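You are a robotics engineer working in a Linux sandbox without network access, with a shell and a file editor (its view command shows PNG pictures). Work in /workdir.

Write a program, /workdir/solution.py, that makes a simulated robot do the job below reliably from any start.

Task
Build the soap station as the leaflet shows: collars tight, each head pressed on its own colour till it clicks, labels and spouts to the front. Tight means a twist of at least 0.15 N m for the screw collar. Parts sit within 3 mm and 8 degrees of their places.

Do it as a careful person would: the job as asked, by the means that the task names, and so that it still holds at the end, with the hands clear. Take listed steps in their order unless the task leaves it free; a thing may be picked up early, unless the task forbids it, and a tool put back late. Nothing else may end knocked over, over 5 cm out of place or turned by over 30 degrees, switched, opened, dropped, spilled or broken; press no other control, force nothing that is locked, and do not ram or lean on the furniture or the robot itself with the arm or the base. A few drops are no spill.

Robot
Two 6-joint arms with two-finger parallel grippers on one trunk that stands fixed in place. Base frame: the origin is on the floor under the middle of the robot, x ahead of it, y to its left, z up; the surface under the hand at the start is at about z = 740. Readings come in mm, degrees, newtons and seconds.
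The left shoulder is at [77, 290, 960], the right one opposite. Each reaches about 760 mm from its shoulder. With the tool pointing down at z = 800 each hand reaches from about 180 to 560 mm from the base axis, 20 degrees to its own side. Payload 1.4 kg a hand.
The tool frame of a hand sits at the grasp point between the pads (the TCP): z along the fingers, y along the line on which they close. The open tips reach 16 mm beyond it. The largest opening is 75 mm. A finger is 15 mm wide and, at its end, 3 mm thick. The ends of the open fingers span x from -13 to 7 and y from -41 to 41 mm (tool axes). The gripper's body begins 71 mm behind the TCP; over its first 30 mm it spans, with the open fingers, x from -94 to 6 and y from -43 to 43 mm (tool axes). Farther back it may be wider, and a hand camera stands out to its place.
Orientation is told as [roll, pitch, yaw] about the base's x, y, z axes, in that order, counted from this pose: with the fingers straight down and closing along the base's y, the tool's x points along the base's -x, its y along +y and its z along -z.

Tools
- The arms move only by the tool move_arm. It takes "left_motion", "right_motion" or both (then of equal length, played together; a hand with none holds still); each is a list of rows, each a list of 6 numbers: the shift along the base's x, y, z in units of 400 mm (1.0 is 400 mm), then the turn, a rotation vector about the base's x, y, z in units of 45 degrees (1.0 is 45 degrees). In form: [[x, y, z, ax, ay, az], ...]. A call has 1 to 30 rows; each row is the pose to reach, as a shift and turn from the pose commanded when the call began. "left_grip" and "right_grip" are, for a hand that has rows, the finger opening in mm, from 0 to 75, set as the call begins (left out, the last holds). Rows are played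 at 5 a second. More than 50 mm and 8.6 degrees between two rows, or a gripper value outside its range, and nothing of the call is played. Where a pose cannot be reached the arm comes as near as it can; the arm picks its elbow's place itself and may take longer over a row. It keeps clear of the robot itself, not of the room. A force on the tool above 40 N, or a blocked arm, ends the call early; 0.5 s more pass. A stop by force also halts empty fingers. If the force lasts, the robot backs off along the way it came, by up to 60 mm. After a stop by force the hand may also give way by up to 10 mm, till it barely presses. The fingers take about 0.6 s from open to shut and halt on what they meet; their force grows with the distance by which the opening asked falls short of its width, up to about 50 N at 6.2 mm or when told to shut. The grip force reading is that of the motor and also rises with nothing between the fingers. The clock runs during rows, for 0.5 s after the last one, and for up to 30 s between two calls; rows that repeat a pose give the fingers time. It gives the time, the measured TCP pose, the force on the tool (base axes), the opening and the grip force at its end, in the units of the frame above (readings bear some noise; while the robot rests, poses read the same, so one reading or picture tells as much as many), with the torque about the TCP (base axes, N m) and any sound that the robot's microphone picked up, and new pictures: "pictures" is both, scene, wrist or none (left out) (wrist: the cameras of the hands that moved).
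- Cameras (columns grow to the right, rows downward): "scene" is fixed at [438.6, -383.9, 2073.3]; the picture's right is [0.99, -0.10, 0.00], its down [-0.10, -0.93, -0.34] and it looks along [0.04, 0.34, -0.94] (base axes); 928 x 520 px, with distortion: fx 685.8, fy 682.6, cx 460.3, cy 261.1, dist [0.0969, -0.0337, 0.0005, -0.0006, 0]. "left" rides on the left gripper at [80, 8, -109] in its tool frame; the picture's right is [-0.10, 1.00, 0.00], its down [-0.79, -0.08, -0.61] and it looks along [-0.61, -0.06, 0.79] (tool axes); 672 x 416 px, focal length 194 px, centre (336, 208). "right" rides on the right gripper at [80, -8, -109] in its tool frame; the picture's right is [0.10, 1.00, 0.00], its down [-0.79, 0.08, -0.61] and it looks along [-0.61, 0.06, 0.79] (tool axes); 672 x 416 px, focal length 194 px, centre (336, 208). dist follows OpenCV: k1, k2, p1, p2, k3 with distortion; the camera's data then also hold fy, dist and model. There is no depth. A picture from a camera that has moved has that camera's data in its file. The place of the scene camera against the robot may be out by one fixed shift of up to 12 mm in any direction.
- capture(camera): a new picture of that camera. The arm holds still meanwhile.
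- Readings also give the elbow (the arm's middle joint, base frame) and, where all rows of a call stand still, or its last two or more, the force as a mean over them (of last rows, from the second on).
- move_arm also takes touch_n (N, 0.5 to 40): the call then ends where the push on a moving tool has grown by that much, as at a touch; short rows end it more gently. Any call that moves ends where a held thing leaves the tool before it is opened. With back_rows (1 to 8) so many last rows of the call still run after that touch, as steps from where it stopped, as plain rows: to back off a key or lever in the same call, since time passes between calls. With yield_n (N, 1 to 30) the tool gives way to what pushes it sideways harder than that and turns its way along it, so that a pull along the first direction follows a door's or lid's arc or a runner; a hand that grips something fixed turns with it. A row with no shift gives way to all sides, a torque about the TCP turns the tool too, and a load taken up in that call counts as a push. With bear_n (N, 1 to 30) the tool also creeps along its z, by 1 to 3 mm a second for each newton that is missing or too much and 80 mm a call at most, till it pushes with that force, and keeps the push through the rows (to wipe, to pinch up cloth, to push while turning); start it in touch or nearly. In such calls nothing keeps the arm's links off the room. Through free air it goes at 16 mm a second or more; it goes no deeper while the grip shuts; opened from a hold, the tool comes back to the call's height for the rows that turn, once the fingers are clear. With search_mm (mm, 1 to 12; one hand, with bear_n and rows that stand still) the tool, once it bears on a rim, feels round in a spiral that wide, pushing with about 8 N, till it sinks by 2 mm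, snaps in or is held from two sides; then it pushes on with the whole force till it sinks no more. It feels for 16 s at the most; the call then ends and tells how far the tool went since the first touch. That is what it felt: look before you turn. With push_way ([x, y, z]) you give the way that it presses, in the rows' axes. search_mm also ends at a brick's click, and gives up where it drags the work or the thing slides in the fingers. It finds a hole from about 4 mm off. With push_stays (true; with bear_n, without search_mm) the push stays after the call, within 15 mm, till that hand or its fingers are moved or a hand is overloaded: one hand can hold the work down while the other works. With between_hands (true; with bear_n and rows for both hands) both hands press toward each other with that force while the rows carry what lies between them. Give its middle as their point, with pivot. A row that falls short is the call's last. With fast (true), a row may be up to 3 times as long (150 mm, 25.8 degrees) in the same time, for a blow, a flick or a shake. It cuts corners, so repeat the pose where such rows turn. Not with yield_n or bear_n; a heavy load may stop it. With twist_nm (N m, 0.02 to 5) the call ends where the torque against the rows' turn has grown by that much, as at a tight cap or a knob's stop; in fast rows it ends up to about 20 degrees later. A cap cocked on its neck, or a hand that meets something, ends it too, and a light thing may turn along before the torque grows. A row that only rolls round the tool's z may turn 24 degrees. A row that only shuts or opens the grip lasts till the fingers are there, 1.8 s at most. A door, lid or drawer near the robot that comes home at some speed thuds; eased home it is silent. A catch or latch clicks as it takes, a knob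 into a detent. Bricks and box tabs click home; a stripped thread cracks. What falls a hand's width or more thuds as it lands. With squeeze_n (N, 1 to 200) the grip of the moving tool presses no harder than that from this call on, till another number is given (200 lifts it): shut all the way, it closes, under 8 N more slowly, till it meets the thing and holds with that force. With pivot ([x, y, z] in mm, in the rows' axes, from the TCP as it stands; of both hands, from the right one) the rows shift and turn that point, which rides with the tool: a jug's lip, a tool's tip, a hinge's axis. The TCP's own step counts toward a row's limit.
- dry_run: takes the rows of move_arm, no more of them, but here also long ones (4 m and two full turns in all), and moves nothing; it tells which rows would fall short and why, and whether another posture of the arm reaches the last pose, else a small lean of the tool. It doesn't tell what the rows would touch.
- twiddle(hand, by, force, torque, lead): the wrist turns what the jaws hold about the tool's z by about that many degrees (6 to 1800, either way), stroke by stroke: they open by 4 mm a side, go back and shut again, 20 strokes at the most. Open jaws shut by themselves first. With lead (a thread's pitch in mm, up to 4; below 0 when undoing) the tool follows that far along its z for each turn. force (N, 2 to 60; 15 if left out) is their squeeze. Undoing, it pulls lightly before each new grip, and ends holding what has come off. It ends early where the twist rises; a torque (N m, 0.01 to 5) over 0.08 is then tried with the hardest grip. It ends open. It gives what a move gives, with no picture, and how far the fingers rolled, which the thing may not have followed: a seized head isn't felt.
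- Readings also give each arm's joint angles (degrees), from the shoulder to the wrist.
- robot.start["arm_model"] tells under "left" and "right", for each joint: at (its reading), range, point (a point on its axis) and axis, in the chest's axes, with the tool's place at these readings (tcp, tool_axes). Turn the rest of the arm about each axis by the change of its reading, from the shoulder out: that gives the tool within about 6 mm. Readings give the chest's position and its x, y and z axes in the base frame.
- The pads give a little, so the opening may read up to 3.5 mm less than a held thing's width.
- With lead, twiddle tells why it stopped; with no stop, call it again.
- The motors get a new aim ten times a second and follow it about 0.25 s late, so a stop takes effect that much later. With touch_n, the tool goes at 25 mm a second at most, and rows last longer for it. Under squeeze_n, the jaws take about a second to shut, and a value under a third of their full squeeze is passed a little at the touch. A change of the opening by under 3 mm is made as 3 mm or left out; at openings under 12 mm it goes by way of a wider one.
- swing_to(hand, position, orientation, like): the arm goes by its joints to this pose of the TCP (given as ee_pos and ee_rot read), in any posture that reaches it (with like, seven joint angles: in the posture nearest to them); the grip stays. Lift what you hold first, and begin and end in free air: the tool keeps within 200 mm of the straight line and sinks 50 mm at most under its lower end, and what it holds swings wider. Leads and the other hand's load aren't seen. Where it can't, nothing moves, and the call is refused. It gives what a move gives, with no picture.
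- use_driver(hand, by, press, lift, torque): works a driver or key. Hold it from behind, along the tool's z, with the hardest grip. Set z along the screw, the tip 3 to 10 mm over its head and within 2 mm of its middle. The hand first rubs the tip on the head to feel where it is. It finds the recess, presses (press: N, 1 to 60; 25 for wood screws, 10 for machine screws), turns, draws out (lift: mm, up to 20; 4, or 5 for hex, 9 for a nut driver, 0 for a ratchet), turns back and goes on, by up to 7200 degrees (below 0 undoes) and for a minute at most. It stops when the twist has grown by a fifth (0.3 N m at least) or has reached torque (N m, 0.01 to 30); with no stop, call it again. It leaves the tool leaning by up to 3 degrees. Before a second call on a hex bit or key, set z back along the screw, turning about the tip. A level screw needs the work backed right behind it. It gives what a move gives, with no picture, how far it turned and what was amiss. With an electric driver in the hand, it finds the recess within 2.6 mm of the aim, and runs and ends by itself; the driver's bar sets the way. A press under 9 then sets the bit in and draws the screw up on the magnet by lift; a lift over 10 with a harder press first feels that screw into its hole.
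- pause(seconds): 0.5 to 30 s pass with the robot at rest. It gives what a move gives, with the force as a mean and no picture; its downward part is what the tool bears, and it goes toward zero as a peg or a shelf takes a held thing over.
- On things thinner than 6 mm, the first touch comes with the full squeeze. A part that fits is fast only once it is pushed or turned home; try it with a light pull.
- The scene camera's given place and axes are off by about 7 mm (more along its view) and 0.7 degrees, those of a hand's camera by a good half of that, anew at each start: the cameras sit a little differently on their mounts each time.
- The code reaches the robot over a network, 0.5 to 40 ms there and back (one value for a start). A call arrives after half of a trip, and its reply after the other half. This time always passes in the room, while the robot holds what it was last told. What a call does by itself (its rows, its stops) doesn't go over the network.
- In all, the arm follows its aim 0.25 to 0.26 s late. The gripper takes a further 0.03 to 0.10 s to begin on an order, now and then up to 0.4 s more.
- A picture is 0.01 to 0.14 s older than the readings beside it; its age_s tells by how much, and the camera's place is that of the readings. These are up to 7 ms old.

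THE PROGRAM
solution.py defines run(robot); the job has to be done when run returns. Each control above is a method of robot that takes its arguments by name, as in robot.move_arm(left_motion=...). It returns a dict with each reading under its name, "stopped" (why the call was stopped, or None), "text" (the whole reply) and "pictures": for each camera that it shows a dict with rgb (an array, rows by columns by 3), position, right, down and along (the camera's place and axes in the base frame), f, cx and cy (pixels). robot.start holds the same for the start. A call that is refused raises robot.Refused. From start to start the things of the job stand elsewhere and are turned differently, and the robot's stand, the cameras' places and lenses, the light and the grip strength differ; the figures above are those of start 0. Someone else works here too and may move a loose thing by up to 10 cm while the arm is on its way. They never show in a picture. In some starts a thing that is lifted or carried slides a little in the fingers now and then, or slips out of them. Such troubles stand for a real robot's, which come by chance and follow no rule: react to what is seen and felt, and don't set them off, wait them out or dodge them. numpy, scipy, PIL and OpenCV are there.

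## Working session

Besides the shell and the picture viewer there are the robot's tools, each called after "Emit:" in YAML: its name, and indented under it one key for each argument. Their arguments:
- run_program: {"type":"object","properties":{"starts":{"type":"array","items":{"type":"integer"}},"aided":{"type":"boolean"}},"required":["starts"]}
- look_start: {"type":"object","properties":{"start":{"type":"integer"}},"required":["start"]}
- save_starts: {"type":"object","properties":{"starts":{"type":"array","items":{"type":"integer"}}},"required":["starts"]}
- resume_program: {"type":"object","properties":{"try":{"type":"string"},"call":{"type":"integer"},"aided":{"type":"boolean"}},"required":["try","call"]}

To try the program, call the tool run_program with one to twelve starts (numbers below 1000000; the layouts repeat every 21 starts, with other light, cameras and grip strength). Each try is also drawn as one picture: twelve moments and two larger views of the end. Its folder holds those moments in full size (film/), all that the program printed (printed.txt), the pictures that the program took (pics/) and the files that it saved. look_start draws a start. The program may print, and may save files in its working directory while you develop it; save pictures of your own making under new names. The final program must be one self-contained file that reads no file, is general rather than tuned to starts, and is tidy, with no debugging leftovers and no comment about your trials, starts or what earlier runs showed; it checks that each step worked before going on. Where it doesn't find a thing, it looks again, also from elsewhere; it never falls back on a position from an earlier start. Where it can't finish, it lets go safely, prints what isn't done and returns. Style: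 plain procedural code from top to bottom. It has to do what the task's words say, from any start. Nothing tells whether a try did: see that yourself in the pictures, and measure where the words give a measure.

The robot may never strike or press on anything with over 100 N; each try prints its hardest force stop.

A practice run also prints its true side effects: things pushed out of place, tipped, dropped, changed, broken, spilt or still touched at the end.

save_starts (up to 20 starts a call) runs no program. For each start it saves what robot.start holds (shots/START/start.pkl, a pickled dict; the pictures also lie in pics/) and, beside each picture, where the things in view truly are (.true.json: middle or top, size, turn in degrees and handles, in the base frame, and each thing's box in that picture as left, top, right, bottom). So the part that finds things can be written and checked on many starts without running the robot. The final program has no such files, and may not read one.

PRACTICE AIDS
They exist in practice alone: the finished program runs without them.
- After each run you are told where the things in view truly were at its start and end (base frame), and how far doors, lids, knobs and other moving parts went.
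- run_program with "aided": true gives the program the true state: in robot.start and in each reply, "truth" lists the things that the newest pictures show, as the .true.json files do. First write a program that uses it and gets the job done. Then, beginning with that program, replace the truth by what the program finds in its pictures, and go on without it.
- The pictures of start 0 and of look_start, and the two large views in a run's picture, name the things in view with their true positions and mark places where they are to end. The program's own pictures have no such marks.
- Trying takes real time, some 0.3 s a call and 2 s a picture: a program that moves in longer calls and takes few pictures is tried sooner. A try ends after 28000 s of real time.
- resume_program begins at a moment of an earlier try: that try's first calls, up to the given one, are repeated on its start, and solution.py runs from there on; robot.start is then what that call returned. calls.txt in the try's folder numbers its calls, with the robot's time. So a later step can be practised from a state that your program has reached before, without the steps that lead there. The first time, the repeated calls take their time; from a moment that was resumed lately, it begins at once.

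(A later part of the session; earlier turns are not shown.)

```bash
cd /workdir && cat src/70_job.py
```

```text
# ---------------------------------------------------------------- taking and putting

SQUEEZE = dict(bottle=25, bar=50, insert=30, collar=35, head=50)
SEATS = dict(bottle=FLOOR, bar=BAR_SEAT, insert=FLOOR + NECK_TOP, collar=118.0, head=152.0)
LOWEST = dict(bottle=-1, bar=7, insert=-1, collar=8, head=0)           # how far a part is lowered, above its seat
FAR_ENOUGH = dict(bottle=8, bar=14, insert=12, collar=22, head=5)      # held back above this, it has not gone in
LOOSE = dict(collar=6.0, head=2.0)                                     # how high it rests until it is fastened


def lost(thing):
    """Forget where a thing is, with all that sits on it, and give the trouble to raise."""
    set_pose(THINGS[thing['base'] or thing['name']], None)
    return Trouble(f"the {thing['name']} is no longer where it was")


def take_stock(view, point):
    """Make sure that the loose things near a point have not been moved."""
    for thing in THINGS.values():
        if (thing['kind'] in ('block', *LIFT) and thing['base'] is None and thing['hand'] is None
                and math.dist(thing['pose'][:2, 3], point[:2]) < thing['size'] + 130):
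            result = fit_things(view, group(thing), thing['pose'], on_table(thing['pose'], 4, 4), slide=9, sway=(0.3, 1.5))
            if result['length'] > 40 and result['share'] < 0.25 and looks_bare(view, thing):
                raise lost(thing)


def check_label(view, thing):
    """Make sure that a view agrees with where a bottle's label is taken to be."""
    votes = front_votes(thing, view)
    if votes[0] < votes.max() - 0.5:
        thing.update(base=None, seat=None, votes=0)
        make_sure_of_front(thing, [view])
        raise Trouble(f"the label of the {thing['name']} is on another side")


def see_loose(view, thing, pose, doubt, slide=0):
    """Correct the pose of a thing that is to be taken. Gives the pose and the doubt that is left.

    Close up, without a slide, it may show too poorly for that and yet be there.
    """
    base = THINGS[thing['base'] or thing['name']]
    members = [(other, inverse(thing['seat']) @ seat) for other, seat in group(base)] if thing['base'] else group(base)
    result = fit_things(view, members, pose, doubt, slide=slide)
    if result['share'] < 0.25 and result['length'] > 40:
        result = fit_things(view, members, pose, doubt, slide=21, sway=(0.7, 4))
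    if result['share'] > 0.25 and apart(result['pose'], thing['pose']) < 20:
        return result['pose'], result['doubt']
    if slide or looks_bare(view, thing):
        raise lost(thing)
    return pose, doubt


def see_held(view, slack=1):
    """Correct the grasp by a picture: the thing may have sunk or swung between the fingers, a big one also shifted."""
    arm, thing = ARMS[view['hand']], THINGS[view['held']]
    pose = camera(view) @ inverse(arm['grasp'] @ arm['mount'])
    pads = arm['grasp'] @ shift(z=8)
    swing = (6, 4, 8) if thing['kind'] == 'bar' else (0.5, 3, 0.5)
    doubt = (spread((*swing, 0.8, 0.4, 0.8), pads) + spread((0, 0, 3, 0, 0, 4), shift(*pads[:3, 3]))
             + spread((0, 0, 0, slack, 0, slack), pads) * (thing['size'] > 110))
    result = fit_thing(view, thing, doubt, pose, sway=(0, 0), slide=9)
    if result['share'] > 0.3:
        view['grasp'] = arm['grasp'] = inverse(arm['mount'] @ result['in_camera'])


def holds(hand):
    return JOB['reply'][hand + '_opening'] > 6


def shut(hand, thing, grip, squeeze):
    play(hand, [], grip=0, rest=6, squeeze_n=squeeze)
    if not (holds(hand) and grip['width'] * 0.7 - 3 < JOB['reply'][hand + '_opening'] < grip['width'] + 6):
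        play(hand, [], grip=grip['opening'], rest=3)
        raise Trouble(f"the fingers missed the {thing['name']}")


def let_go(hand, rise):
    """Open the fingers and go up."""
    T = tool(hand)
    play(hand, [], grip=min(75, JOB['reply'][hand + '_opening'] + 12), rest=4)
    ARMS[hand].update(held=None, grasp=None)
    glide(hand, lifted(T, rise))


def take(hand, thing, grip):
    arm, lift = ARMS[hand], LIFT[thing['kind']]
    thing['tried'].append((hand, thing['pose'] @ grip['pose']))
    travel(hand, lifted(thing['pose'] @ grip['pose'], min(lift, 70)), grip['opening'])
    view = look(hand)
    take_stock(view, thing['pose'][:3, 3])
    eye = inverse(thing['pose']) @ camera(view)
    pose, doubt = see_loose(view, thing, thing['pose'], on_table(thing['pose'], 4, 3) + spread((0.3, 0.3, 0.3, 1, 1, 1), eye)
                            + spread((0, 0, 0, 0, 0, 2), inverse(upright(thing['pose'], 0)) @ thing['pose']), slide=12)
    if thing['kind'] == 'bottle':
        check_label(view, thing)
    for attempt in range(3):
        descend(hand, pose @ grip['pose'], 9)
        pose, doubt = see_loose(look(hand), thing, pose, doubt)
        miss = (inverse(pose @ grip['pose']) @ tool(hand))[:3, 3]
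        if np.abs(miss).max() < 2.5:
            break
    if np.abs(miss).max() > 6:
        raise Trouble(f"the fingers do not get to the {thing['name']}")
    shut(hand, thing, grip, SQUEEZE[thing['kind']])
    miss = inverse(pose @ grip['pose']) @ tool(hand)
    arm.update(held=thing['name'], grasp=grip['held'] @ miss @ shift(y=-miss[1, 3]))
    thing.update(hand=hand, pose=pose @ grip['pose'] @ inverse(grip['held']))
    glide(hand, lifted(tool(hand), lift))
    if not holds(hand):
        raise dropped(hand)
    see_held(look(hand), 4 if grip['skew'] else 1)


def lower(hand, T, start, end):
    """Go down towards a pose, from one height above it to another, until something holds the tool back."""
    descend(hand, raised(T, start))
    for height in np.linspace(start, end, math.ceil((start - end) / 4) + 1)[1:]:
        nudge(hand, raised(T, height))
        lag = -shortfall(hand, raised(T, height))[5]
        if lag > 4.5:
            nudge(hand, raised(T, height + lag - 1))
            return


def set_down(hand, pose):
    """Put the held thing down on its way, or back where it came from."""
    thing = THINGS[ARMS[hand]['held']]
    travel(hand, lifted(pose @ ARMS[hand]['grasp'], LIFT[thing['kind']]))
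    see_held(look(hand))
    lower(hand, pose @ ARMS[hand]['grasp'], 10, -6)
    if apart(pose, thing['pose']) > 1:
        thing.update(base=None, seat=None)
    thing.update(hand=None, pose=pose, last=pose)
    let_go(hand, LIFT[thing['kind']])


def see_station(view, station=None, doubt=None):
    """Where the holder lies for this hand in this posture, and the doubt about it. An earlier result may be given."""
    holder = THINGS['holder']
    if station is not None:
        result = fit_things(view, group(holder), station, doubt, sway=(0.2, 1.2))
        if result['share'] > 0.2 or result['length'] < 40:
            return result['pose'], result['doubt']
    for sway, slide in (((0.5, 2.5), 6), ((1.5, 6), 21)):
        result = fit_things(view, group(holder), holder['pose'], spread(np.full(6, 0.01)), sway=sway, slide=slide)
        if result['share'] > 0.25 or result['length'] < 25:
            return result['pose'], result['doubt']
    raise lost(holder)


def see_place(view, station, seat):
    """Where a part is to go: the bottle and what is already on it have some play."""
    stack = [(thing, inverse(seat) @ place) for thing, place in group(THINGS['holder'])[1:]
             if thing['kind'] != 'bar' and apart(raised(place, seat[2, 3] - place[2, 3]), seat) < 10]
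    if not stack:
        return station @ seat
    return fit_things(view, stack[1:] or stack, station @ seat, spread((0.2, 0.2, 0.5, 0.6, 0.6, 0.1)), sway=(0, 0))['pose']


def viewpoints(hand, goal):
    """From where a seat is looked at, as shifts of the held part from its goal; the last is straight above it.

    The bar hides the holder unless it is held aside, and a hand that leans far has to draw back to see it.
    """
    arm = ARMS[hand]
    kind, T = THINGS[arm['held']]['kind'], goal @ arm['grasp']
    if kind == 'bar':
        return [shift(*goal[:3, 1] * aside) @ shift(z=height) for aside, height in ((-40, 42), (40, 42), (0, 35))
                if not aside or leeway(hand, shift(*goal[:3, 1] * aside) @ raised(T, height)) > 2]
    if kind != 'insert':
        return [shift(z=HOVER[kind])]
    points, first = np.vstack([hand_points(hand, 13), load_points(hand)]), shift(z=HOVER[kind])
    for back in range(30, 151, 30):
        farther = shift(*-T[:2, 2] * back, HOVER[kind] + 5)
        if in_sight(hand, first @ T, moved(goal, (0, 0, -12))) or leeway(hand, farther @ T) < 3:
            break
        first = farther if clearance(moved(farther @ T, points)) > 8 else first
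    return [first, shift(z=45)]


def line_up(hand, seat):
    """Bring the held part over its seat by what the camera shows. Gives the pose that it is to have."""
    arm = ARMS[hand]
    kind = THINGS[arm['held']]['kind']
    station, doubt, goal = None, None, THINGS['holder']['pose'] @ seat
    for offset in viewpoints(hand, goal):
        if station is None:
            travel(hand, offset @ goal @ arm['grasp'])
        else:
            glide(hand, raised(goal @ arm['grasp'], HOVER[kind]))
            glide(hand, offset @ goal @ arm['grasp'])
        view = look(hand)
        see_held(view)
        station, doubt = see_station(view, station, doubt)
        goal = station @ seat if kind == 'bar' else see_place(view, station, seat)
    glide(hand, offset @ goal @ arm['grasp'])
    return goal


def put(hand, seat):
    """Lower the held part into or onto its place and let it go. If it is held back, try a little to each side."""
    arm, holder = ARMS[hand], THINGS['holder']
    thing = THINGS[arm['held']]
    kind = thing['kind']
    for ahead, aside in ((0, 0), (2, 0), (-2, 0), (0, 0), (0, 2), (0, -2)):
        goal = line_up(hand, seat)
        goal = shift(*moved(turn('z', heading(goal @ arm['grasp'] @ DOWN)), (ahead, aside, 0))) @ goal
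        lower(hand, goal @ arm['grasp'], ENTRY[kind], LOWEST[kind])
        see_held(look(hand))
        if (inverse(goal) @ tool(hand) @ inverse(arm['grasp']))[2, 3] < FAR_ENOUGH[kind]:
            thing.update(hand=None, seen=False, fast=kind not in LOOSE, clicked=False, turned=0, tried=[])
            set_seat(thing, holder, raised(seat, LOOSE.get(kind, 0)))
            let_go(hand, 70 if kind == 'bottle' else 50)
            return
        glide(hand, raised(goal @ arm['grasp'], HOVER[kind]))
    raise Trouble(f"the {thing['name']} does not go in")


def see_seated(view, thing, seat):
    """Where a seat is for this hand, and the turn and shift by which the part on it is off; None if that doesn't show."""
    goal = see_station(view)[0] @ seat
    tip = 1 if thing['kind'] in LOOSE else 2
    result = fit_thing(view, thing, spread((tip, tip, 5, 1, 1, 6)), goal @ inverse(seat) @ thing['seat'], sway=(0, 0), slide=12)
    return goal, untwist(inverse(goal) @ result['pose']) if result['share'] > 0.33 else None


def check(thing, seat):
    """Make sure that a part sits in its place, as far down as it should by now; if not, note where it is."""
    holder, hand, last = THINGS['holder'], min(SIDE, key=lambda hand: apart(tool(hand), thing['pose'])), None
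    for view in itertools.chain([look(hand)], views_of(thing['pose'][:3, 3], count=3)):
        error = see_seated(view, thing, seat)[1]
        if error is None:
            continue
        last, room = error, 3 if thing['fast'] else 3 + 3 * LOOSE[thing['kind']]
        if (np.abs(error[:2]).max() < 6 and np.hypot(*error[3:5]) < 3 and -4 < error[5] < room
                and (abs(error[2]) < 5 or not thing['fast'] or thing['kind'] in ('insert', 'collar'))):
            if thing['kind'] == 'bottle':
                check_label(view, thing)
            thing['seen'] = True
            return
    if thing['clicked'] or thing['turned']:
        thing.update(seen=True, fast=False)
    else:
        thing.update(base=None, seat=None)
        set_pose(thing, None if last is None else holder['pose'] @ seat @ twist(last))
    raise Trouble(f"the {thing['name']} does not sit right")


# ---------------------------------------------------------------- fastening

def collar_grip(pose, yaw, lean):
    return shift(*pose[:3, 3]) @ grip_at((0, 0, 0), yaw, lean, 33, 0, 4.5)['pose']


def plan_strokes(thing):
    """The hand, the lean and the first and last yaw for the longest clockwise strokes on a collar."""
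    best = None
    for hand, lean in itertools.product(SIDE, (0, 10, 20, 30, 40)):
        yaws = as_polar(hand, thing['pose'])[0] + np.arange(100, -101, -5)
        points = hand_points(hand, 45)
        poses = [collar_grip(raised(thing['pose'], -LOOSE['collar']), yaw, lean) for yaw in yaws]
        fine = [min(leeway(hand, T), leeway(hand, raised(T, 50))) > 6 and clearance(moved(T, points), [thing['name']]) > 3.5
                for T in poses]
        runs, count = ndimage.label(fine)
        for part in (yaws[runs == number + 1] for number in range(count)):
            merit = np.ptp(part) - 1.5 * lean - apart(tool(hand), thing['pose']) / 15
            if np.ptp(part) >= 30 and (best is None or merit > best[0]):
                best = merit, hand, lean, part[0], part[-1]
    if best is None:
        raise Stuck(f"the {thing['name']} can't be turned")
    return best[1:]


def tighten(thing, seat):
    """Screw a collar down, stroke by stroke, until the twist has risen well above what is asked."""
    def twist_now():
        return JOB['reply'][hand + '_torque'][2]

    hand, lean, first, last = plan_strokes(thing)
    travel(hand, raised(collar_grip(thing['pose'], first, lean), 42), 45)
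    goal, error = see_seated(look(hand), thing, seat)
    pose = goal @ shift(*np.clip(thing['seat'][:3, 3] - seat[:3, 3] if error is None else error[3:], (-2, -2, 0), (2, 2, 8)))
    descend(hand, collar_grip(pose, first, lean), 9)
    levels = []
    while thing['turned'] < 1800:
        shut(hand, thing, dict(width=33, opening=45), 50)
        yaw, careful = first, 0
        while yaw > last:
            step = min(4 if careful else 40, yaw - last)
            pose[2, 3] = max(goal[2, 3], pose[2, 3] - step * 3 / 360)
            poses = [raised(collar_grip(pose, yaw - step * share, lean), -3) for share in np.linspace(0, 1, int(step / 8) + 2)[1:]]
            stopped = play(hand, poses, may_stop=True, **({} if careful else dict(twist_nm=0.22)))
            reached = yaw + wrapped(as_polar(hand, tool(hand))[[0, 3]].sum() - yaw) if stopped else yaw - step
            thing['turned'], yaw = thing['turned'] + max(yaw - reached, 1), reached
            level = np.median(levels) if levels else 0.0
            if careful and twist_now() > level + 0.33:
                nudge(hand, collar_grip(pose, yaw + 6, lean))
                let_go(hand, 50)
                thing.update(seen=False, fast=True)
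                set_seat(thing, THINGS['holder'], seat)
                return
            if stopped or twist_now() > level + 0.2:
                careful = 6
            elif not careful:
                levels.append(twist_now())
            careful = max(0, careful - 1)
        play(hand, [], grip=45, rest=4)
        play(hand, [collar_grip(pose, yaw, lean) for yaw in np.linspace(last, first, int((first - last) / 8) + 2)])
    thing.update(base=None, seat=None)
    raise Trouble(f"the {thing['name']} does not get tight")


def push_down(hand, T):
    """Push down from a pose, ever harder, until there is a click. Tells whether there was one."""
    idle, push = JOB['reply'][hand + '_contact_force'][2], 0
    for depth in range(3, 70, 3):
        stopped = nudge(hand, braced(hand, raised(T, -depth), push), may_stop=True)
        if 'snap' in str(JOB['reply'].get('heard')):
            return True
        if stopped or np.linalg.norm(shortfall(hand, T)[3:5]) > 14:
            break
        push = JOB['reply'][hand + '_contact_force'][2] - idle
        push = push + 2 if push > 4 else 0
    return False


def press(thing, seat):
    """Take hold of a head on its stem, turn its spout to the front and push until it clicks."""
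    options = usable(thing, [thing['pose']], 'take')
    if not options:
        raise Stuck(f"the {thing['name']} can't be pressed")
    _, hand, number, _ = options[0]
    grip = GRIPS['head'][number]
    thing['tried'].append((hand, thing['pose'] @ grip['pose']))
    travel(hand, raised(thing['pose'] @ grip['pose'], LIFT['head']), grip['opening'])
    goal, error = see_seated(look(hand), thing, seat)
    if error is None:
        thing['seen'] = False
        raise Trouble(f"the {thing['name']} does not show on its stem")
    goal = goal @ shift(*error[3:])
    descend(hand, goal @ turn('z', error[2]) @ grip['pose'], 9)
    shut(hand, thing, grip, SQUEEZE['head'])
    T = goal @ grip['pose']
    nudge(hand, T)
    thing['clicked'] = thing['clicked'] or push_down(hand, T)
    glide(hand, raised(T, -3), 6)
    let_go(hand, 50)
    if not thing['clicked']:
        raise Trouble(f"the {thing['name']} does not click")
    thing.update(seen=False, fast=True)
    set_seat(thing, THINGS['holder'], seat)


# ---------------------------------------------------------------- the job

def empty_hands():
    """Put back what a hand still holds, and open fingers that are shut on something that stays."""
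    for hand, arm in ARMS.items():
        if arm['held'] and not holds(hand):
            raise dropped(hand)
        if arm['held']:
            set_down(hand, THINGS[arm['held']]['pose'])
        elif arm['shut']:
            let_go(hand, 50)


def back_off():
    """Take empty hands straight up from between the things."""
    for hand, arm in ARMS.items():
        T = tool(hand)
        rises = [rise for rise in (60, 40, 20) if leeway(hand, lifted(T, rise)) > 0 and T[2, 3] + rise < TABLE + 230]
        if rises and not arm['held'] and not arm['shut']:
            glide(hand, lifted(T, rises[0]), may_stop=True)


def recover():
    empty_hands()
    for thing in list(THINGS.values()):
        if thing['pose'] is None and thing['base'] is None:
            search(thing)


def bring(kind, colour, seat):
    """Carry the handiest fitting part to a seat on the holder, or first to a better place on the table."""
    holder = THINGS['holder']
    plans = [(plan_carry(thing, holder['pose'] @ seat), thing) for thing in THINGS.values()
             if thing['kind'] == kind and thing['base'] != 'holder' and thing['colour'] in (None, colour)]
    if not any(plan for plan, _ in plans):
        raise Trouble(f'no {kind} for the {colour} pocket can be brought')
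    plan, thing = min((item for item in plans if item[0]), key=lambda item: item[0]['cost'] + 8 * ('relay' in item[0]))
    take(plan['hand'], thing, plan['grip'])
    if 'relay' not in plan:
        put(plan['hand'], inverse(holder['pose']) @ plan['goal'])
        return
    set_down(plan['hand'], plan['goal'])
    if front_in_doubt(thing):
        make_sure_of_front(thing, [look(plan['hand'])])


def fit_part(kind, colour, x):
    """Bring, check and fasten one part, and deal with what goes wrong on the way. Tells whether it is done."""
    seat, troubles = shift(x, 0, SEATS[kind]), 0
    for step in range(14):
        try:
            recover()
            thing = next((thing for thing, place in group(THINGS['holder'])
                          if thing['kind'] == kind and abs(place[0, 3] - x) < 1), None)
            if thing is None:
                bring(kind, colour, seat)
            elif not thing['seen']:
                check(thing, upright(thing['seat'], SEATS[kind]))
            elif not thing['fast']:
                (tighten if kind == 'collar' else press)(thing, upright(thing['seat'], SEATS[kind]))
            else:
                return True
        except Trouble as trouble:
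            print(f'Trouble: {trouble}')
            back_off()
            troubles += 1
            if troubles == 4:
                break
    return False


def assemble():
    """Do the leaflet's steps in their order. Within a step the farthest pocket comes first; one that fails, again at the end."""
    pockets = sorted(zip(COLOURS, (-PITCH, 0, PITCH)),
                     key=lambda pocket: -np.linalg.norm(moved(THINGS['holder']['pose'], (pocket[1], 0, 0))))
    for kind in SEATS:
        left = [('middle', 0)] if kind == 'bar' else pockets
        for attempt in range(2):
            left = [pocket for pocket in left if not fit_part(kind, *pocket)]
        if left:
            raise Stuck(f'the {kind} for the {left[0][0]} pocket could not be fitted')


def run(robot):
    begin(robot)
    try:
        survey()
        assemble()
    except (Trouble, Stuck) as reason:
        print(f'Not done: {reason}, and the steps after it are left')
    for step in (empty_hands, lambda: park('left'), lambda: park('right')):
        try:
            step()
        except Trouble as trouble:
            print(f'Not done: {trouble}')
```

```bash
cd /workdir && cat src/20_shapes.py src/30_fit.py
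```

```text
# ---------------------------------------------------------------- shapes

FLOOR = 12.0          # the holder's floor above the table
PITCH = 75.0          # from one pocket to the next
NECK_TOP = 118.0      # above a bottle's foot
BAR_HOLE = 14.3
BAR_SEAT = 102.0      # the posts' shoulders above the table


def solid(corners, paint, step=3.0, holes=()):
    """A convex solid with points along its edges and the normals of the faces that meet there.

    Holes, as (x, radius), go right through it along z.
    """
    corners = np.array(corners, float)
    hull = ConvexHull(corners)
    samples = []
    for face, (triangle, neighbours) in enumerate(zip(hull.simplices, hull.neighbors)):
        for k, other in enumerate(neighbours):
            first, second = hull.equations[face, :3], hull.equations[other, :3]
            if other > face and first @ second < 0.9999:
                a, b = corners[np.delete(triangle, k)]
                length = np.linalg.norm(b - a)
                count = max(1, round(length / step))
                samples += [np.r_[a + (b - a) * (i + 0.5) / count, (b - a) / length, first, second, length / count]
                            for i in range(count)]
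    for (x, radius), (z, up) in itertools.product(holes, ((corners[:, 2].min(), -1), (corners[:, 2].max(), 1))):
        count = round(radius * 5)
        for c, s in ((math.cos(a), math.sin(a)) for a in np.arange(count) * 2 * math.pi / count):
            samples.append(np.r_[x + radius * c, radius * s, z, -s, c, 0, 0, 0, up, -c, -s, 0, 2 * math.pi / 5])
    samples = np.array(samples)
    middle = (corners.min(0) + corners.max(0)) / 2
    return dict(paint=paint, holes=holes, corners=corners[hull.vertices], planes=np.unique(hull.equations.round(6), axis=0),
                middle=middle, radius=np.linalg.norm(corners - middle, axis=1).max(), points=samples[:, :3],
                tangents=samples[:, 3:6], first=samples[:, 6:9], second=samples[:, 9:12], lengths=samples[:, 12])


def box(xs, ys, zs, paint):
    return solid(list(itertools.product(xs, ys, zs)), paint)


def lathe(profile, paint, x=0.0, y=0.0, sides=20):
    """A round solid from (radius, height) pairs."""
    widen = 2 / (1 + math.cos(math.pi / sides))
    return solid([(x + widen * r * math.cos(a), y + widen * r * math.sin(a), z) for r, z in profile
                  for a in np.arange(sides) * 2 * math.pi / sides], paint, 2.0)


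def disc(radius, z, paint, x=0.0):
    return lathe([(radius, z), (radius, z + 0.1)], paint, x)


def holder_shape():
    """The front, with the name plates, is towards -y."""
    shape = [box((-136.5, 136.5), (-42.8, 42.8), (FLOOR - 0.3, FLOOR), 'steel')]
    wall = [(25.2, FLOOR), (29.5, FLOOR), (29.5, FLOOR + 24.1), (25.2, FLOOR + 21.6)]
    for x, colour in zip((-PITCH, 0, PITCH), COLOURS):
        for yaw in (0, 90, 180, 270):
            shape.append(solid(moved(shift(x) @ turn('z', yaw), [(u, s * u, z) for u, z in wall for s in (-1, 1)]),
                               'black'))
        shape.append(box((x - 23.3, x + 23.3), (-29.8, -29.5), (FLOOR + 1.5, FLOOR + 18), colour))
    for x in (-122, 122):
        shape.append(lathe([(7, FLOOR), (7, BAR_SEAT)], 'post', x))
        shape.append(lathe([(4, BAR_SEAT), (4, 116.3), (2, 118.3)], 'post', x))
    return shape


def bottle_shape(colour):
    """The label is towards -y."""
    corner = [(20.7 + 3 * math.cos(a) - inset, 20.7 + 3 * math.sin(a) - inset, z) for a in np.radians([0, 45, 90])
              for z, inset in ((0, 1.5), (2, 0), (87.5, 0), (89.5, 1.5))]
    return [solid(np.vstack([moved(turn('z', yaw), corner) for yaw in (0, 90, 180, 270)]), colour),
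            lathe([(12, 89.5), (12, NECK_TOP + 0.3)], colour), disc(8.5, NECK_TOP + 0.3, 'hole'),
            box((-19.5, 19.5), (-23.9, -23.7), (33, 77), 'label')]


def insert_shape():
    """Heights count from the underside of the flange."""
    return [lathe([(11.9, 0), (11.9, 2)], 'white'), lathe([(6.35, 2), (6.35, 18)], 'white'),
            lathe([(3.25, 18), (3.25, 31.4)], 'white'), lathe([(2.7, -31), (7, -26.5), (7, 0)], 'white'),
            lathe([(2.7, -95), (2.7, -31)], 'white')]


def collar_shape():
    return [lathe([(16.5, 0), (16.5, 17), (15.7, 18)], 'chrome'), disc(15.7, 18, 'mirror'), disc(7.3, 18.1, 'bore')]


def head_shape(colour):
    """The spout is towards -y."""
    return [lathe([(11.1, 0.2), (11.1, 10.2)], colour), lathe([(13.2, 10.2), (13.2, 16.5), (12.2, 17.5)], colour),
            box((-3.8, 3.8), (-39.7, 0), (12.4, 16.7), colour)]


def bar_shape():
    return [solid(list(itertools.product((-135, 135), (-20.8, 20.8), (0, 10.9))), 'black',
                  holes=[(x, BAR_HOLE) for x in (-PITCH, 0, PITCH)])]


def rest_shape():
    return [box((-106, 106), (-6, 6), (0, 12), 'wood')] + [box((x - 6, x + 6), (-30, 30), (0, 12), 'wood')
                                                           for x in (-100, 100)]


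def block_shape():
    return [box((-90, 90), (-27.5, 27.5), (0, 100), 'wood')]


def leaflet_shape():
    """It leans back, towards +y, from its lower edge."""
    return [box((-210, 210), (0, 30), (0, 3), 'paper'),
            solid([(x, y, z) for x in (-210, 210) for y, z in ((0, 0), (135, 265), (135, 0))], 'label', 9)]


def stand_shape():
    return [box((-62, 163), (-433, 433), (790, 858), 'black')]


# The room that each kind takes up, as upright prisms with rounded corners:
# x, y, half length, half width, corner radius, bottom, top.
BULK = dict(
    holder=[(0, 0, 137, 43, 0, 0, FLOOR), (0, 0, 105, 30, 0, 0, 37),
            (-122, 0, 7, 7, 7, 0, BAR_SEAT), (122, 0, 7, 7, 7, 0, BAR_SEAT),
            (-122, 0, 4, 4, 4, 0, 119), (122, 0, 4, 4, 4, 0, 119)],
    bottle=[(0, 0, 24, 24, 3, 0, 89.5), (0, 0, 12, 12, 12, 0, NECK_TOP)],
    bar=[(0, 0, 135, 21, 0, 0, 11)],
    rest=[(0, 0, 106, 6, 0, 0, 12), (-100, 0, 6, 30, 0, 0, 12), (100, 0, 6, 30, 0, 0, 12)],
    block=[(0, 0, 90, 27.5, 0, 0, 100)],
    leaflet=[(0, z / 2 + 50, 220, 60, 0, z, z + 45) for z in range(0, 270, 45)],
    stand=[(50, 0, 112, 432, 0, 790, 858), (60, 300, 50, 50, 50, 850, 1010), (60, -300, 50, 50, 50, 850, 1010)],
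    insert=[(0, 0, 12, 12, 12, 0, 2), (0, 0, 6.5, 6.5, 6.5, -95, 18.5), (0, 0, 3.5, 3.5, 3.5, 0, 31.5)],
    collar=[(0, 0, 16.5, 16.5, 16.5, 0, 18)],
    head=[(0, 0, 13.5, 13.5, 13.5, 0, 18), (0, -20, 4, 20, 0, 12, 17)])

# A finger from its tip back, as (z, least x, thickness); its flat side is at x = 7.5.
FINGER = ((17, -7, 2.5), (-13, -28, 6.5), (-54, -88, 24), (-71, -92, 24))

# The fingers' outlines as the left hand's camera sees them, in the tool's axes with the jaws shut.
FINGER_OUTLINES = {
    -1: [(-27.2, -23.7, -61.7), (7.3, -23.9, -61.6), (7.6, -23.5, -54), (7.6, -6.4, -13.4), (7.3, -2.1, 11.6),
         (5.5, -1.4, 18.5), (-6.7, -0.3, 15.2), (-50.7, -2.7, -34.6)],
    1: [(-42, 1, -25.2), (-7.1, -0.7, 14.6), (3.6, 0.1, 18), (6.7, 1.4, 14.3), (7.4, 6, -13.5),
        (7.1, 21.6, -50.1), (4.6, 23.5, -68.5), (-37.3, 24.8, -67.5)]}


def finger_shape(side, grown=0.0):
    return [solid([(x, side * y, z + grown) for z, back, thick in pair for x in (back - grown, 7.5 + grown)
                   for y in (-grown, thick + grown)], 'hand') for pair in zip(FINGER, FINGER[1:])]


def corners_of(shape):
    return np.vstack([piece['corners'] for piece in shape])


def skin(shape, step):
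    """Points all over the solids of a shape, about a step apart."""
    points = []
    for piece in shape:
        for a, b, c in piece['corners'][ConvexHull(piece['corners']).simplices]:
            n = int(max(np.linalg.norm(b - a), np.linalg.norm(c - a), np.linalg.norm(c - b)) / step * 2) + 1
            points += [a + (b - a) * i / n + (c - a) * j / n for i in range(n + 1) for j in range(n + 1 - i)]
    points = np.vstack([corners_of(shape), points])
    return points[np.unique(np.round(points / step), axis=0, return_index=True)[1]]


PALM = [box((-94, 8), (-45, 45), (-101, -66), 'hand'), lathe([(31, -240), (31, -101)], 'hand', -44, 0, 10)]
FINGER_MASKS = {side: finger_shape(side, 1.2) for side in (-1, 1)}
FINGER_SKINS = {side: np.vstack([skin(finger_shape(side)[:1], 4), skin(finger_shape(side)[1:], 9)]) for side in (-1, 1)}
PALM_SKINS = {hand: skin(PALM + [box((-15, 75), (3 * s, 13 * s), (-131, -117), 'hand'),
                                 box((73, 100), (-5 * s, 21 * s), (-131, -103), 'hand')], 13)
              for hand, s in SIDE.items()}


def add_thing(name, kind, pose=None, colour=None):
    """Note a thing. Its pose is None while it is not known. It may sit on a base; its seat is its pose there."""
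    shapes = dict(holder=holder_shape, bottle=bottle_shape, bar=bar_shape, rest=rest_shape, block=block_shape,
                  insert=insert_shape, collar=collar_shape, head=head_shape, leaflet=leaflet_shape, stand=stand_shape)
    shape = shapes[kind](colour) if colour else shapes[kind]()
    size = np.linalg.norm(corners_of(shape), axis=1).max()
    THINGS[name] = dict(name=name, kind=kind, colour=colour, shape=shape, size=size, pose=pose, last=pose,
                        skin=skin(shape, 9), hand=None, base=None, seat=None, votes=0, tried=[])
    return THINGS[name]


def group(base):
    """A thing and all that sits on it, each with its pose on the base."""
    return [(base, np.eye(4))] + [(thing, thing['seat']) for thing in THINGS.values() if thing['base'] == base['name']]


def set_pose(base, pose):
    for thing, seat in group(base):
        thing['pose'] = None if pose is None else pose @ seat
        thing['last'] = thing['last'] if pose is None else thing['pose']


def set_seat(thing, base, seat):
    thing.update(base=base['name'], seat=seat)
    set_pose(base, base['pose'])
# ---------------------------------------------------------------- laying shapes on pictures

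# Brightness, red less green, and yellow less blue, all relative to the table top.
PAINTS = dict(table=(1, 0, 0), steel=(0.85, 0.04, -0.2), post=(0.9, 0.03, -0.13), black=(0.15, 0, -0.03),
              purple=(0.38, 0.28, -0.18), orange=(0.58, 0.43, 0.56), teal=(0.45, -0.43, -0.33), wood=(0.6, 0.2, 0.3),
              white=(0.95, 0, -0.15), label=(1, 0, -0.1), paper=(1, 0, -0.12), hand=(0.15, 0, 0), hole=(0.1, 0, 0),
              chrome=(0.8, 0, -0.1), mirror=(0.7, 0, -0.1), bore=(0.15, 0, 0))
CHANGEABLE = ('post', 'white', 'chrome', 'mirror', 'bore')   # may look lighter or darker than their surroundings
TONE_WEIGHTS = np.array([1, 2, 2.0])


def project(view, points):
    """Pixels for points in the camera's axes."""
    return points[..., :2] / np.maximum(points[..., 2:], 1e-3) * view['f'] + view['centre']


def rays(view, pixels):
    return np.c_[(pixels - view['centre']) / view['f'], np.ones(len(pixels))]


def sample(image, pixels):
    pixels = pixels.astype(np.float32)
    return cv2.remap(image, pixels[..., 0], pixels[..., 1], cv2.INTER_LINEAR, borderMode=cv2.BORDER_REPLICATE)


def tones_of(rgb):
    """The picture in the tones of PAINTS. The table is the bright, yellowish bulk of its upper half."""
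    some = rgb[2:len(rgb) // 2, 2::4].reshape(-1, 3).astype(np.float32)
    some = some[some.sum(1) >= np.median(some.sum(1))]
    yellow = (some[:, 0] + some[:, 1]) / 2 / (some[:, 2] + 1)
    low, high = np.percentile(yellow, (40, 85))
    c = rgb / np.maximum(np.median(some[(yellow >= low) & (yellow <= high)], axis=0), 1)
    return np.dstack([c.mean(2), c[..., 0] - c[..., 1], (c[..., 0] + c[..., 1]) / 2 - c[..., 2]]).astype(np.float32)


def make_view(hand, picture):
    """A picture with the readings and the holding that go with it."""
    return dict(hand=hand, tones=tones_of(picture['rgb']), f=picture['f'],
                centre=np.array([picture['cx'], picture['cy']]) - 0.5, joints=read_joints(hand),
                opening=JOB['reply'][hand + '_opening'], held=ARMS[hand]['held'], grasp=ARMS[hand]['grasp'])


def camera(view):
    arm = ARMS[view['hand']]
    return true_pose(view['hand'], view['joints'], arm['errors']) @ arm['mount']


def hand_pieces(view):
    """The solids of the hand, each with its pose in the camera's axes."""
    T = inverse(ARMS[view['hand']]['mount'])
    return [(T, piece) for piece in PALM] + [(T @ shift(y=side * view['opening'] / 2), piece)
                                             for side in (-1, 1) for piece in FINGER_MASKS[side]]


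def surroundings(view, without=()):
    """The solids of the hand and of the known things, each with its pose in the camera's axes."""
    pieces, from_room = hand_pieces(view), inverse(camera(view))
    for name, thing in THINGS.items():
        if name in without:
            continue
        if name == view['held']:
            T = inverse(view['grasp'] @ ARMS[view['hand']]['mount'])
        elif thing['hand'] is None and thing['pose'] is not None:
            T = from_room @ thing['pose']
        else:
            continue
        pieces += [(T, piece) for piece in thing['shape']]
    return pieces


def cast(directions, pieces):
    """For each ray: the depth and the number of the first piece that it meets, or -1."""
    depth, hit = np.full(len(directions), np.inf), np.full(len(directions), -1)
    units = directions / np.linalg.norm(directions, axis=1, keepdims=True)
    for number, (T, piece) in enumerate(pieces):
        middle = moved(T, piece['middle'])
        near = np.flatnonzero(middle @ middle - (units @ middle) ** 2 < piece['radius'] ** 2)
        if len(near):
            normals = piece['planes'][:, :3] @ T[:3, :3].T
            slope = directions[near] @ normals.T + 1e-12
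            at = (normals @ T[:3, 3] - piece['planes'][:, 3]) / slope
            enter, leave = np.where(slope < 0, at, 0).max(1), np.where(slope > 0, at, np.inf).min(1)
            first = (enter < leave) & (enter > 0) & (enter < depth[near])
            for x, radius in piece['holes']:
                ends = [moved(inverse(T), directions[near] * np.minimum(t, 1e4)[:, None]) for t in (enter, leave)]
                first &= np.maximum(*(np.hypot(end[:, 0] - x, end[:, 1]) for end in ends)) > radius
            depth[near[first]], hit[near[first]] = enter[first], number
    return depth, hit


def across(view, points, tangents):
    """Pixels of points on edges, the edges' normals in the picture, and pixels per mm along them."""
    pixels = project(view, points)
    along = (project(view, points + 0.1 * tangents) - pixels) * 10
    scale = np.linalg.norm(along, axis=1) + 1e-9
    return pixels, np.c_[along[:, 1], -along[:, 0]] / scale[:, None], scale


def in_picture(view, points, border=4):
    pixels = project(view, points)
    height, width = view['tones'].shape[:2]
    return (points[..., 2] > 15) & (np.abs(pixels - (width / 2, height / 2)) < (width / 2 - border, height / 2 - border)).all(-1)


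def outline(view, own, others):
    """Points on the visible outlines of the own pieces, with the paints on both sides."""
    found = []
    for number, (T, piece) in enumerate(own):
        sight = inverse(T)[:3, 3] - piece['points']
        rim = ((sight * piece['first']).sum(1) > 0) != ((sight * piece['second']).sum(1) > 0)
        found.append(np.c_[moved(T, piece['points'][rim]), piece['tangents'][rim] @ T[:3, :3].T,
                           (piece['first'] + piece['second'])[rim] @ T[:3, :3].T, piece['lengths'][rim],
                           np.full(rim.sum(), number)])
    found = np.vstack(found)
    found = found[in_picture(view, found[:, :3])]
    points, outward, numbers = found[:, :3], found[:, 6:9], found[:, 10].astype(int)
    pixels, normals, scale = across(view, points, found[:, 3:6])
    normals *= np.sign(((project(view, points + 0.1 * outward) - pixels) * normals).sum(1))[:, None]
    pieces = own + others
    depth, hit = cast(rays(view, np.vstack([pixels + k * normals for k in (0, -0.7, 0.7, 2)])), pieces)
    paints = np.array([piece['paint'] for _, piece in pieces] + ['table'])
    _, inner, outer, beyond = paints[hit.reshape(4, -1)]
    clear = ((depth[:len(points)] > points[:, 2] - 0.5) & (inner == paints[numbers]) & (outer != inner)
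             & (beyond == outer) & (outer != 'hand'))
    edges = dict(points=points, pixels=pixels, normals=normals, inner=inner, outer=outer,
                 weights=np.minimum(found[:, 9] * scale / 3, 1))
    return {key: value[clear] for key, value in edges.items()}


def steps(edges, change):
    """How well changes of tone, several for each edge point, match the paints there; 1 is a fair match."""
    due = np.array([np.subtract(PAINTS[b], PAINTS[a]) for a, b in zip(edges['inner'], edges['outer'])]) * TONE_WEIGHTS
    size = np.linalg.norm(due, axis=1, keepdims=True) + 1e-6
    signed = np.einsum('nsc,nc->ns', change, due / size * TONE_WEIGHTS) / (0.22 * size + 0.03)
    either = np.isin(edges['inner'], CHANGEABLE) & ~np.isin(edges['outer'], ('black', 'hole'))
    return np.where(either[:, None], np.linalg.norm(change * (1, 1.5, 1.5), axis=2) / 0.11, signed)


def crossings(view, edges, reach):
    """Where along each edge point's normal the picture has a matching edge, and how clearly."""
    offsets = np.arange(-reach - 1.5, reach + 1.6, 0.5)
    normals = edges['normals']
    line = edges['pixels'][:, None] + offsets[None, :, None] * normals[:, None]
    beside = np.c_[-normals[:, 1], normals[:, 0]][:, None]
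    tones = sum(sample(view['tones'], line + k * beside) for k in (-1, 0, 1)) / 3
    match = steps(edges, tones[:, 4:] - tones[:, :-4])
    before, here, after = match[:, :-2], match[:, 1:-1], match[:, 2:]
    peak = (here > before) & (here >= after) & (here > 0)
    at = offsets[3:-3] + np.where(peak, 0.25 * (after - before) / np.where(peak, 2 * here - before - after, 1), 0)
    return at, np.where(peak, 1 - 1 / (1 + np.abs(here) ** 3), 0)


def best_slide(view, edges, reach):
    """The shift of the whole outline, in pixels, at which it matches the picture best."""
    smooth = cv2.GaussianBlur(view['tones'], (0, 0), 1.0)
    slides = np.mgrid[-reach:reach + 0.1:1.5, -reach:reach + 0.1:1.5].reshape(2, -1).T
    outer, inner = (sample(smooth, (edges['pixels'] + k * edges['normals'])[:, None] + slides) for k in (1.5, -1.5))
    return slides[(edges['weights'] @ np.clip(steps(edges, outer - inner), -0.5, 2)).argmax()]


def fit(view, guess, trace, prior, reach=6, slide=0):
    """Adjust a pose in the camera's axes until the outline that trace gives for it lies on the picture's edges.

    Gives the pose, the information on it, the doubt that is left, the share of the outline that was
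    found, and its length. A seventh unknown takes up how much blur and sharpening widen the outline.
    """
    T, stiffness, change = guess, np.linalg.inv(block_diag(prior, 0.25 ** 2)), np.zeros(7)
    stages = [(reach, (reach / 1.5, reach / 2, reach / 3, reach / 4)), (4, (2, 1.5, 1.2, 1)), (2, (1, 0.8, 0.7, 0.6))]
    for span, widths in ([(slide, ())] if slide else []) + stages:
        edges = trace(T)
        weights, normals = edges['weights'], edges['normals']
        if weights.sum() < 5:
            return dict(pose=guess, information=np.zeros((6, 6)), doubt=prior, share=0.0, length=0.0)
        local = moved(inverse(T), edges['points'])
        slopes = np.stack([((project(view, moved(T @ twist(d), local)) - edges['pixels']) * normals).sum(1) * 100
                           for d in np.eye(6) * 0.01] + [np.ones(len(local))], 1)
        pull, change[:6] = stiffness[:, :6] @ untwist(inverse(guess) @ T), 0
        if widths:
            at, clearness = crossings(view, edges, span)
        else:
            weighted = slopes.T * weights / 4
            change = np.linalg.solve(weighted @ slopes + stiffness, weighted @ normals @ best_slide(view, edges, span) - pull)
        for width in np.repeat(widths, 2):
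            votes = clearness * np.exp(-0.5 * ((at - (slopes @ change)[:, None]) / width) ** 2)
            total = votes.sum(1)
            weighted = slopes.T * (weights * total / (total + 0.1)) / (2 * width ** 2)
            change = np.linalg.solve(weighted @ slopes + stiffness, weighted @ ((votes * at).sum(1) / (total + 1e-9)) - pull)
        T = T @ twist(change[:6])
    doubt = np.linalg.inv(weighted @ slopes + stiffness)[:6, :6]
    return dict(pose=T, information=np.linalg.inv(doubt) - stiffness[:6, :6], doubt=doubt, length=float(weights.sum()),
                share=float(weights @ np.minimum(total, 1) / weights.sum()))


def fit_things(view, members, guess, doubt, slide=0, sway=(0.15, 0.4)):
    """Fit a rigid group of (thing, pose in the group) in the room; sway is the doubt about the camera's pose."""
    eye = camera(view)
    guess = inverse(eye) @ guess
    others = surroundings(view, [thing['name'] for thing, _ in members])

    def trace(T):
        return outline(view, [(T @ place, piece) for thing, place in members for piece in thing['shape']], others)

    result = fit(view, guess, trace, doubt + spread(np.repeat(sway, 3), inverse(guess)), slide=slide)
    return dict(result, in_camera=result['pose'], pose=eye @ result['pose'])


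def fit_thing(view, thing, doubt, guess=None, **options):
    return fit_things(view, [(thing, np.eye(4))], thing['pose'] if guess is None else guess, doubt, **options)


# ---------------------------------------------------------------- calibration

def finger_edges(view, T):
    """Points on the outlines of the fingers, for a pose of the tool in the camera's axes."""
    s, points, tangents = SIDE[view['hand']], [], []
    for side, chain in FINGER_OUTLINES.items():
        chain = (np.array(chain) + (0, side * view['opening'] / 2, 0)) * (1, s, 1)
        for a, b in zip(chain, chain[1:]):
            length = np.linalg.norm(b - a)
            count = max(1, int(length / 3))
            points += [a + (b - a) * (i + 0.5) / count for i in range(count)]
            tangents += [(b - a) / length * s] * count
    points = moved(T, points)
    pixels, normals, _ = across(view, points, np.array(tangents) @ T[:3, :3].T)
    return dict(points=points, pixels=pixels, normals=normals, weights=np.ones(len(points)),
                inner=np.full(len(points), 'hand'), outer=np.full(len(points), 'table'))


def calibrate_mount(hand, views):
    """Find how the camera sits on the hand. The fingers stand out in the mean of several pictures."""
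    view = dict(views[-1], tones=np.mean([v['tones'] for v in views], axis=0))
    mount = ARMS[hand]['mount']
    result = fit(view, inverse(mount), lambda T: finger_edges(view, T), spread((0.4, 0.4, 0.4, 3, 3, 5), mount), 20)
    if result['share'] < 0.5:
        raise Trouble(f'the {hand} camera does not show its fingers')
    ARMS[hand]['mount'] = inverse(result['pose'])


ERROR_SIZES = np.array([1, 1, 1, 3, 3, 3, 0.7, 0.7, 0.7, 10, 10, 6, 0.2, 0.2, 0.2, 2, 2, 3])


def calibrate_arms(sightings):
    """Find the arms' errors and the holder's pose from (view, fit of the holder) pairs."""
    start = THINGS['holder']['pose']
    scatter = spread((0.1, 0.1, 0.1, 0.4, 0.4, 0.4))
    roots = [np.linalg.cholesky(np.linalg.inv(np.linalg.inv(result['information'] + np.eye(6) * 1e-3) + scatter)).T
             for _, result in sightings]

    def unpack(x):
        return dict(left=x[:18], right=x[18:36]), start @ twist((0, 0, x[36], x[37], x[38], 0))

    def misfit(x):
        errors, holder = unpack(x)
        terms = [x[:36] / np.tile(ERROR_SIZES, 2), x[36:] / 100]
        for (view, result), root in zip(sightings, roots):
            eye = true_pose(view['hand'], view['joints'], errors[view['hand']]) @ ARMS[view['hand']]['mount']
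            terms.append(root @ untwist(inverse(eye @ result['in_camera']) @ holder))
        return np.concatenate(terms)

    first = np.r_[ARMS['left']['errors'], ARMS['right']['errors'], 0, 0, 0]
    errors, THINGS['holder']['pose'] = unpack(least_squares(misfit, first, loss='soft_l1', f_scale=2, ftol=1e-4).x)
    for hand in SIDE:
        set_errors(hand, errors[hand])
```

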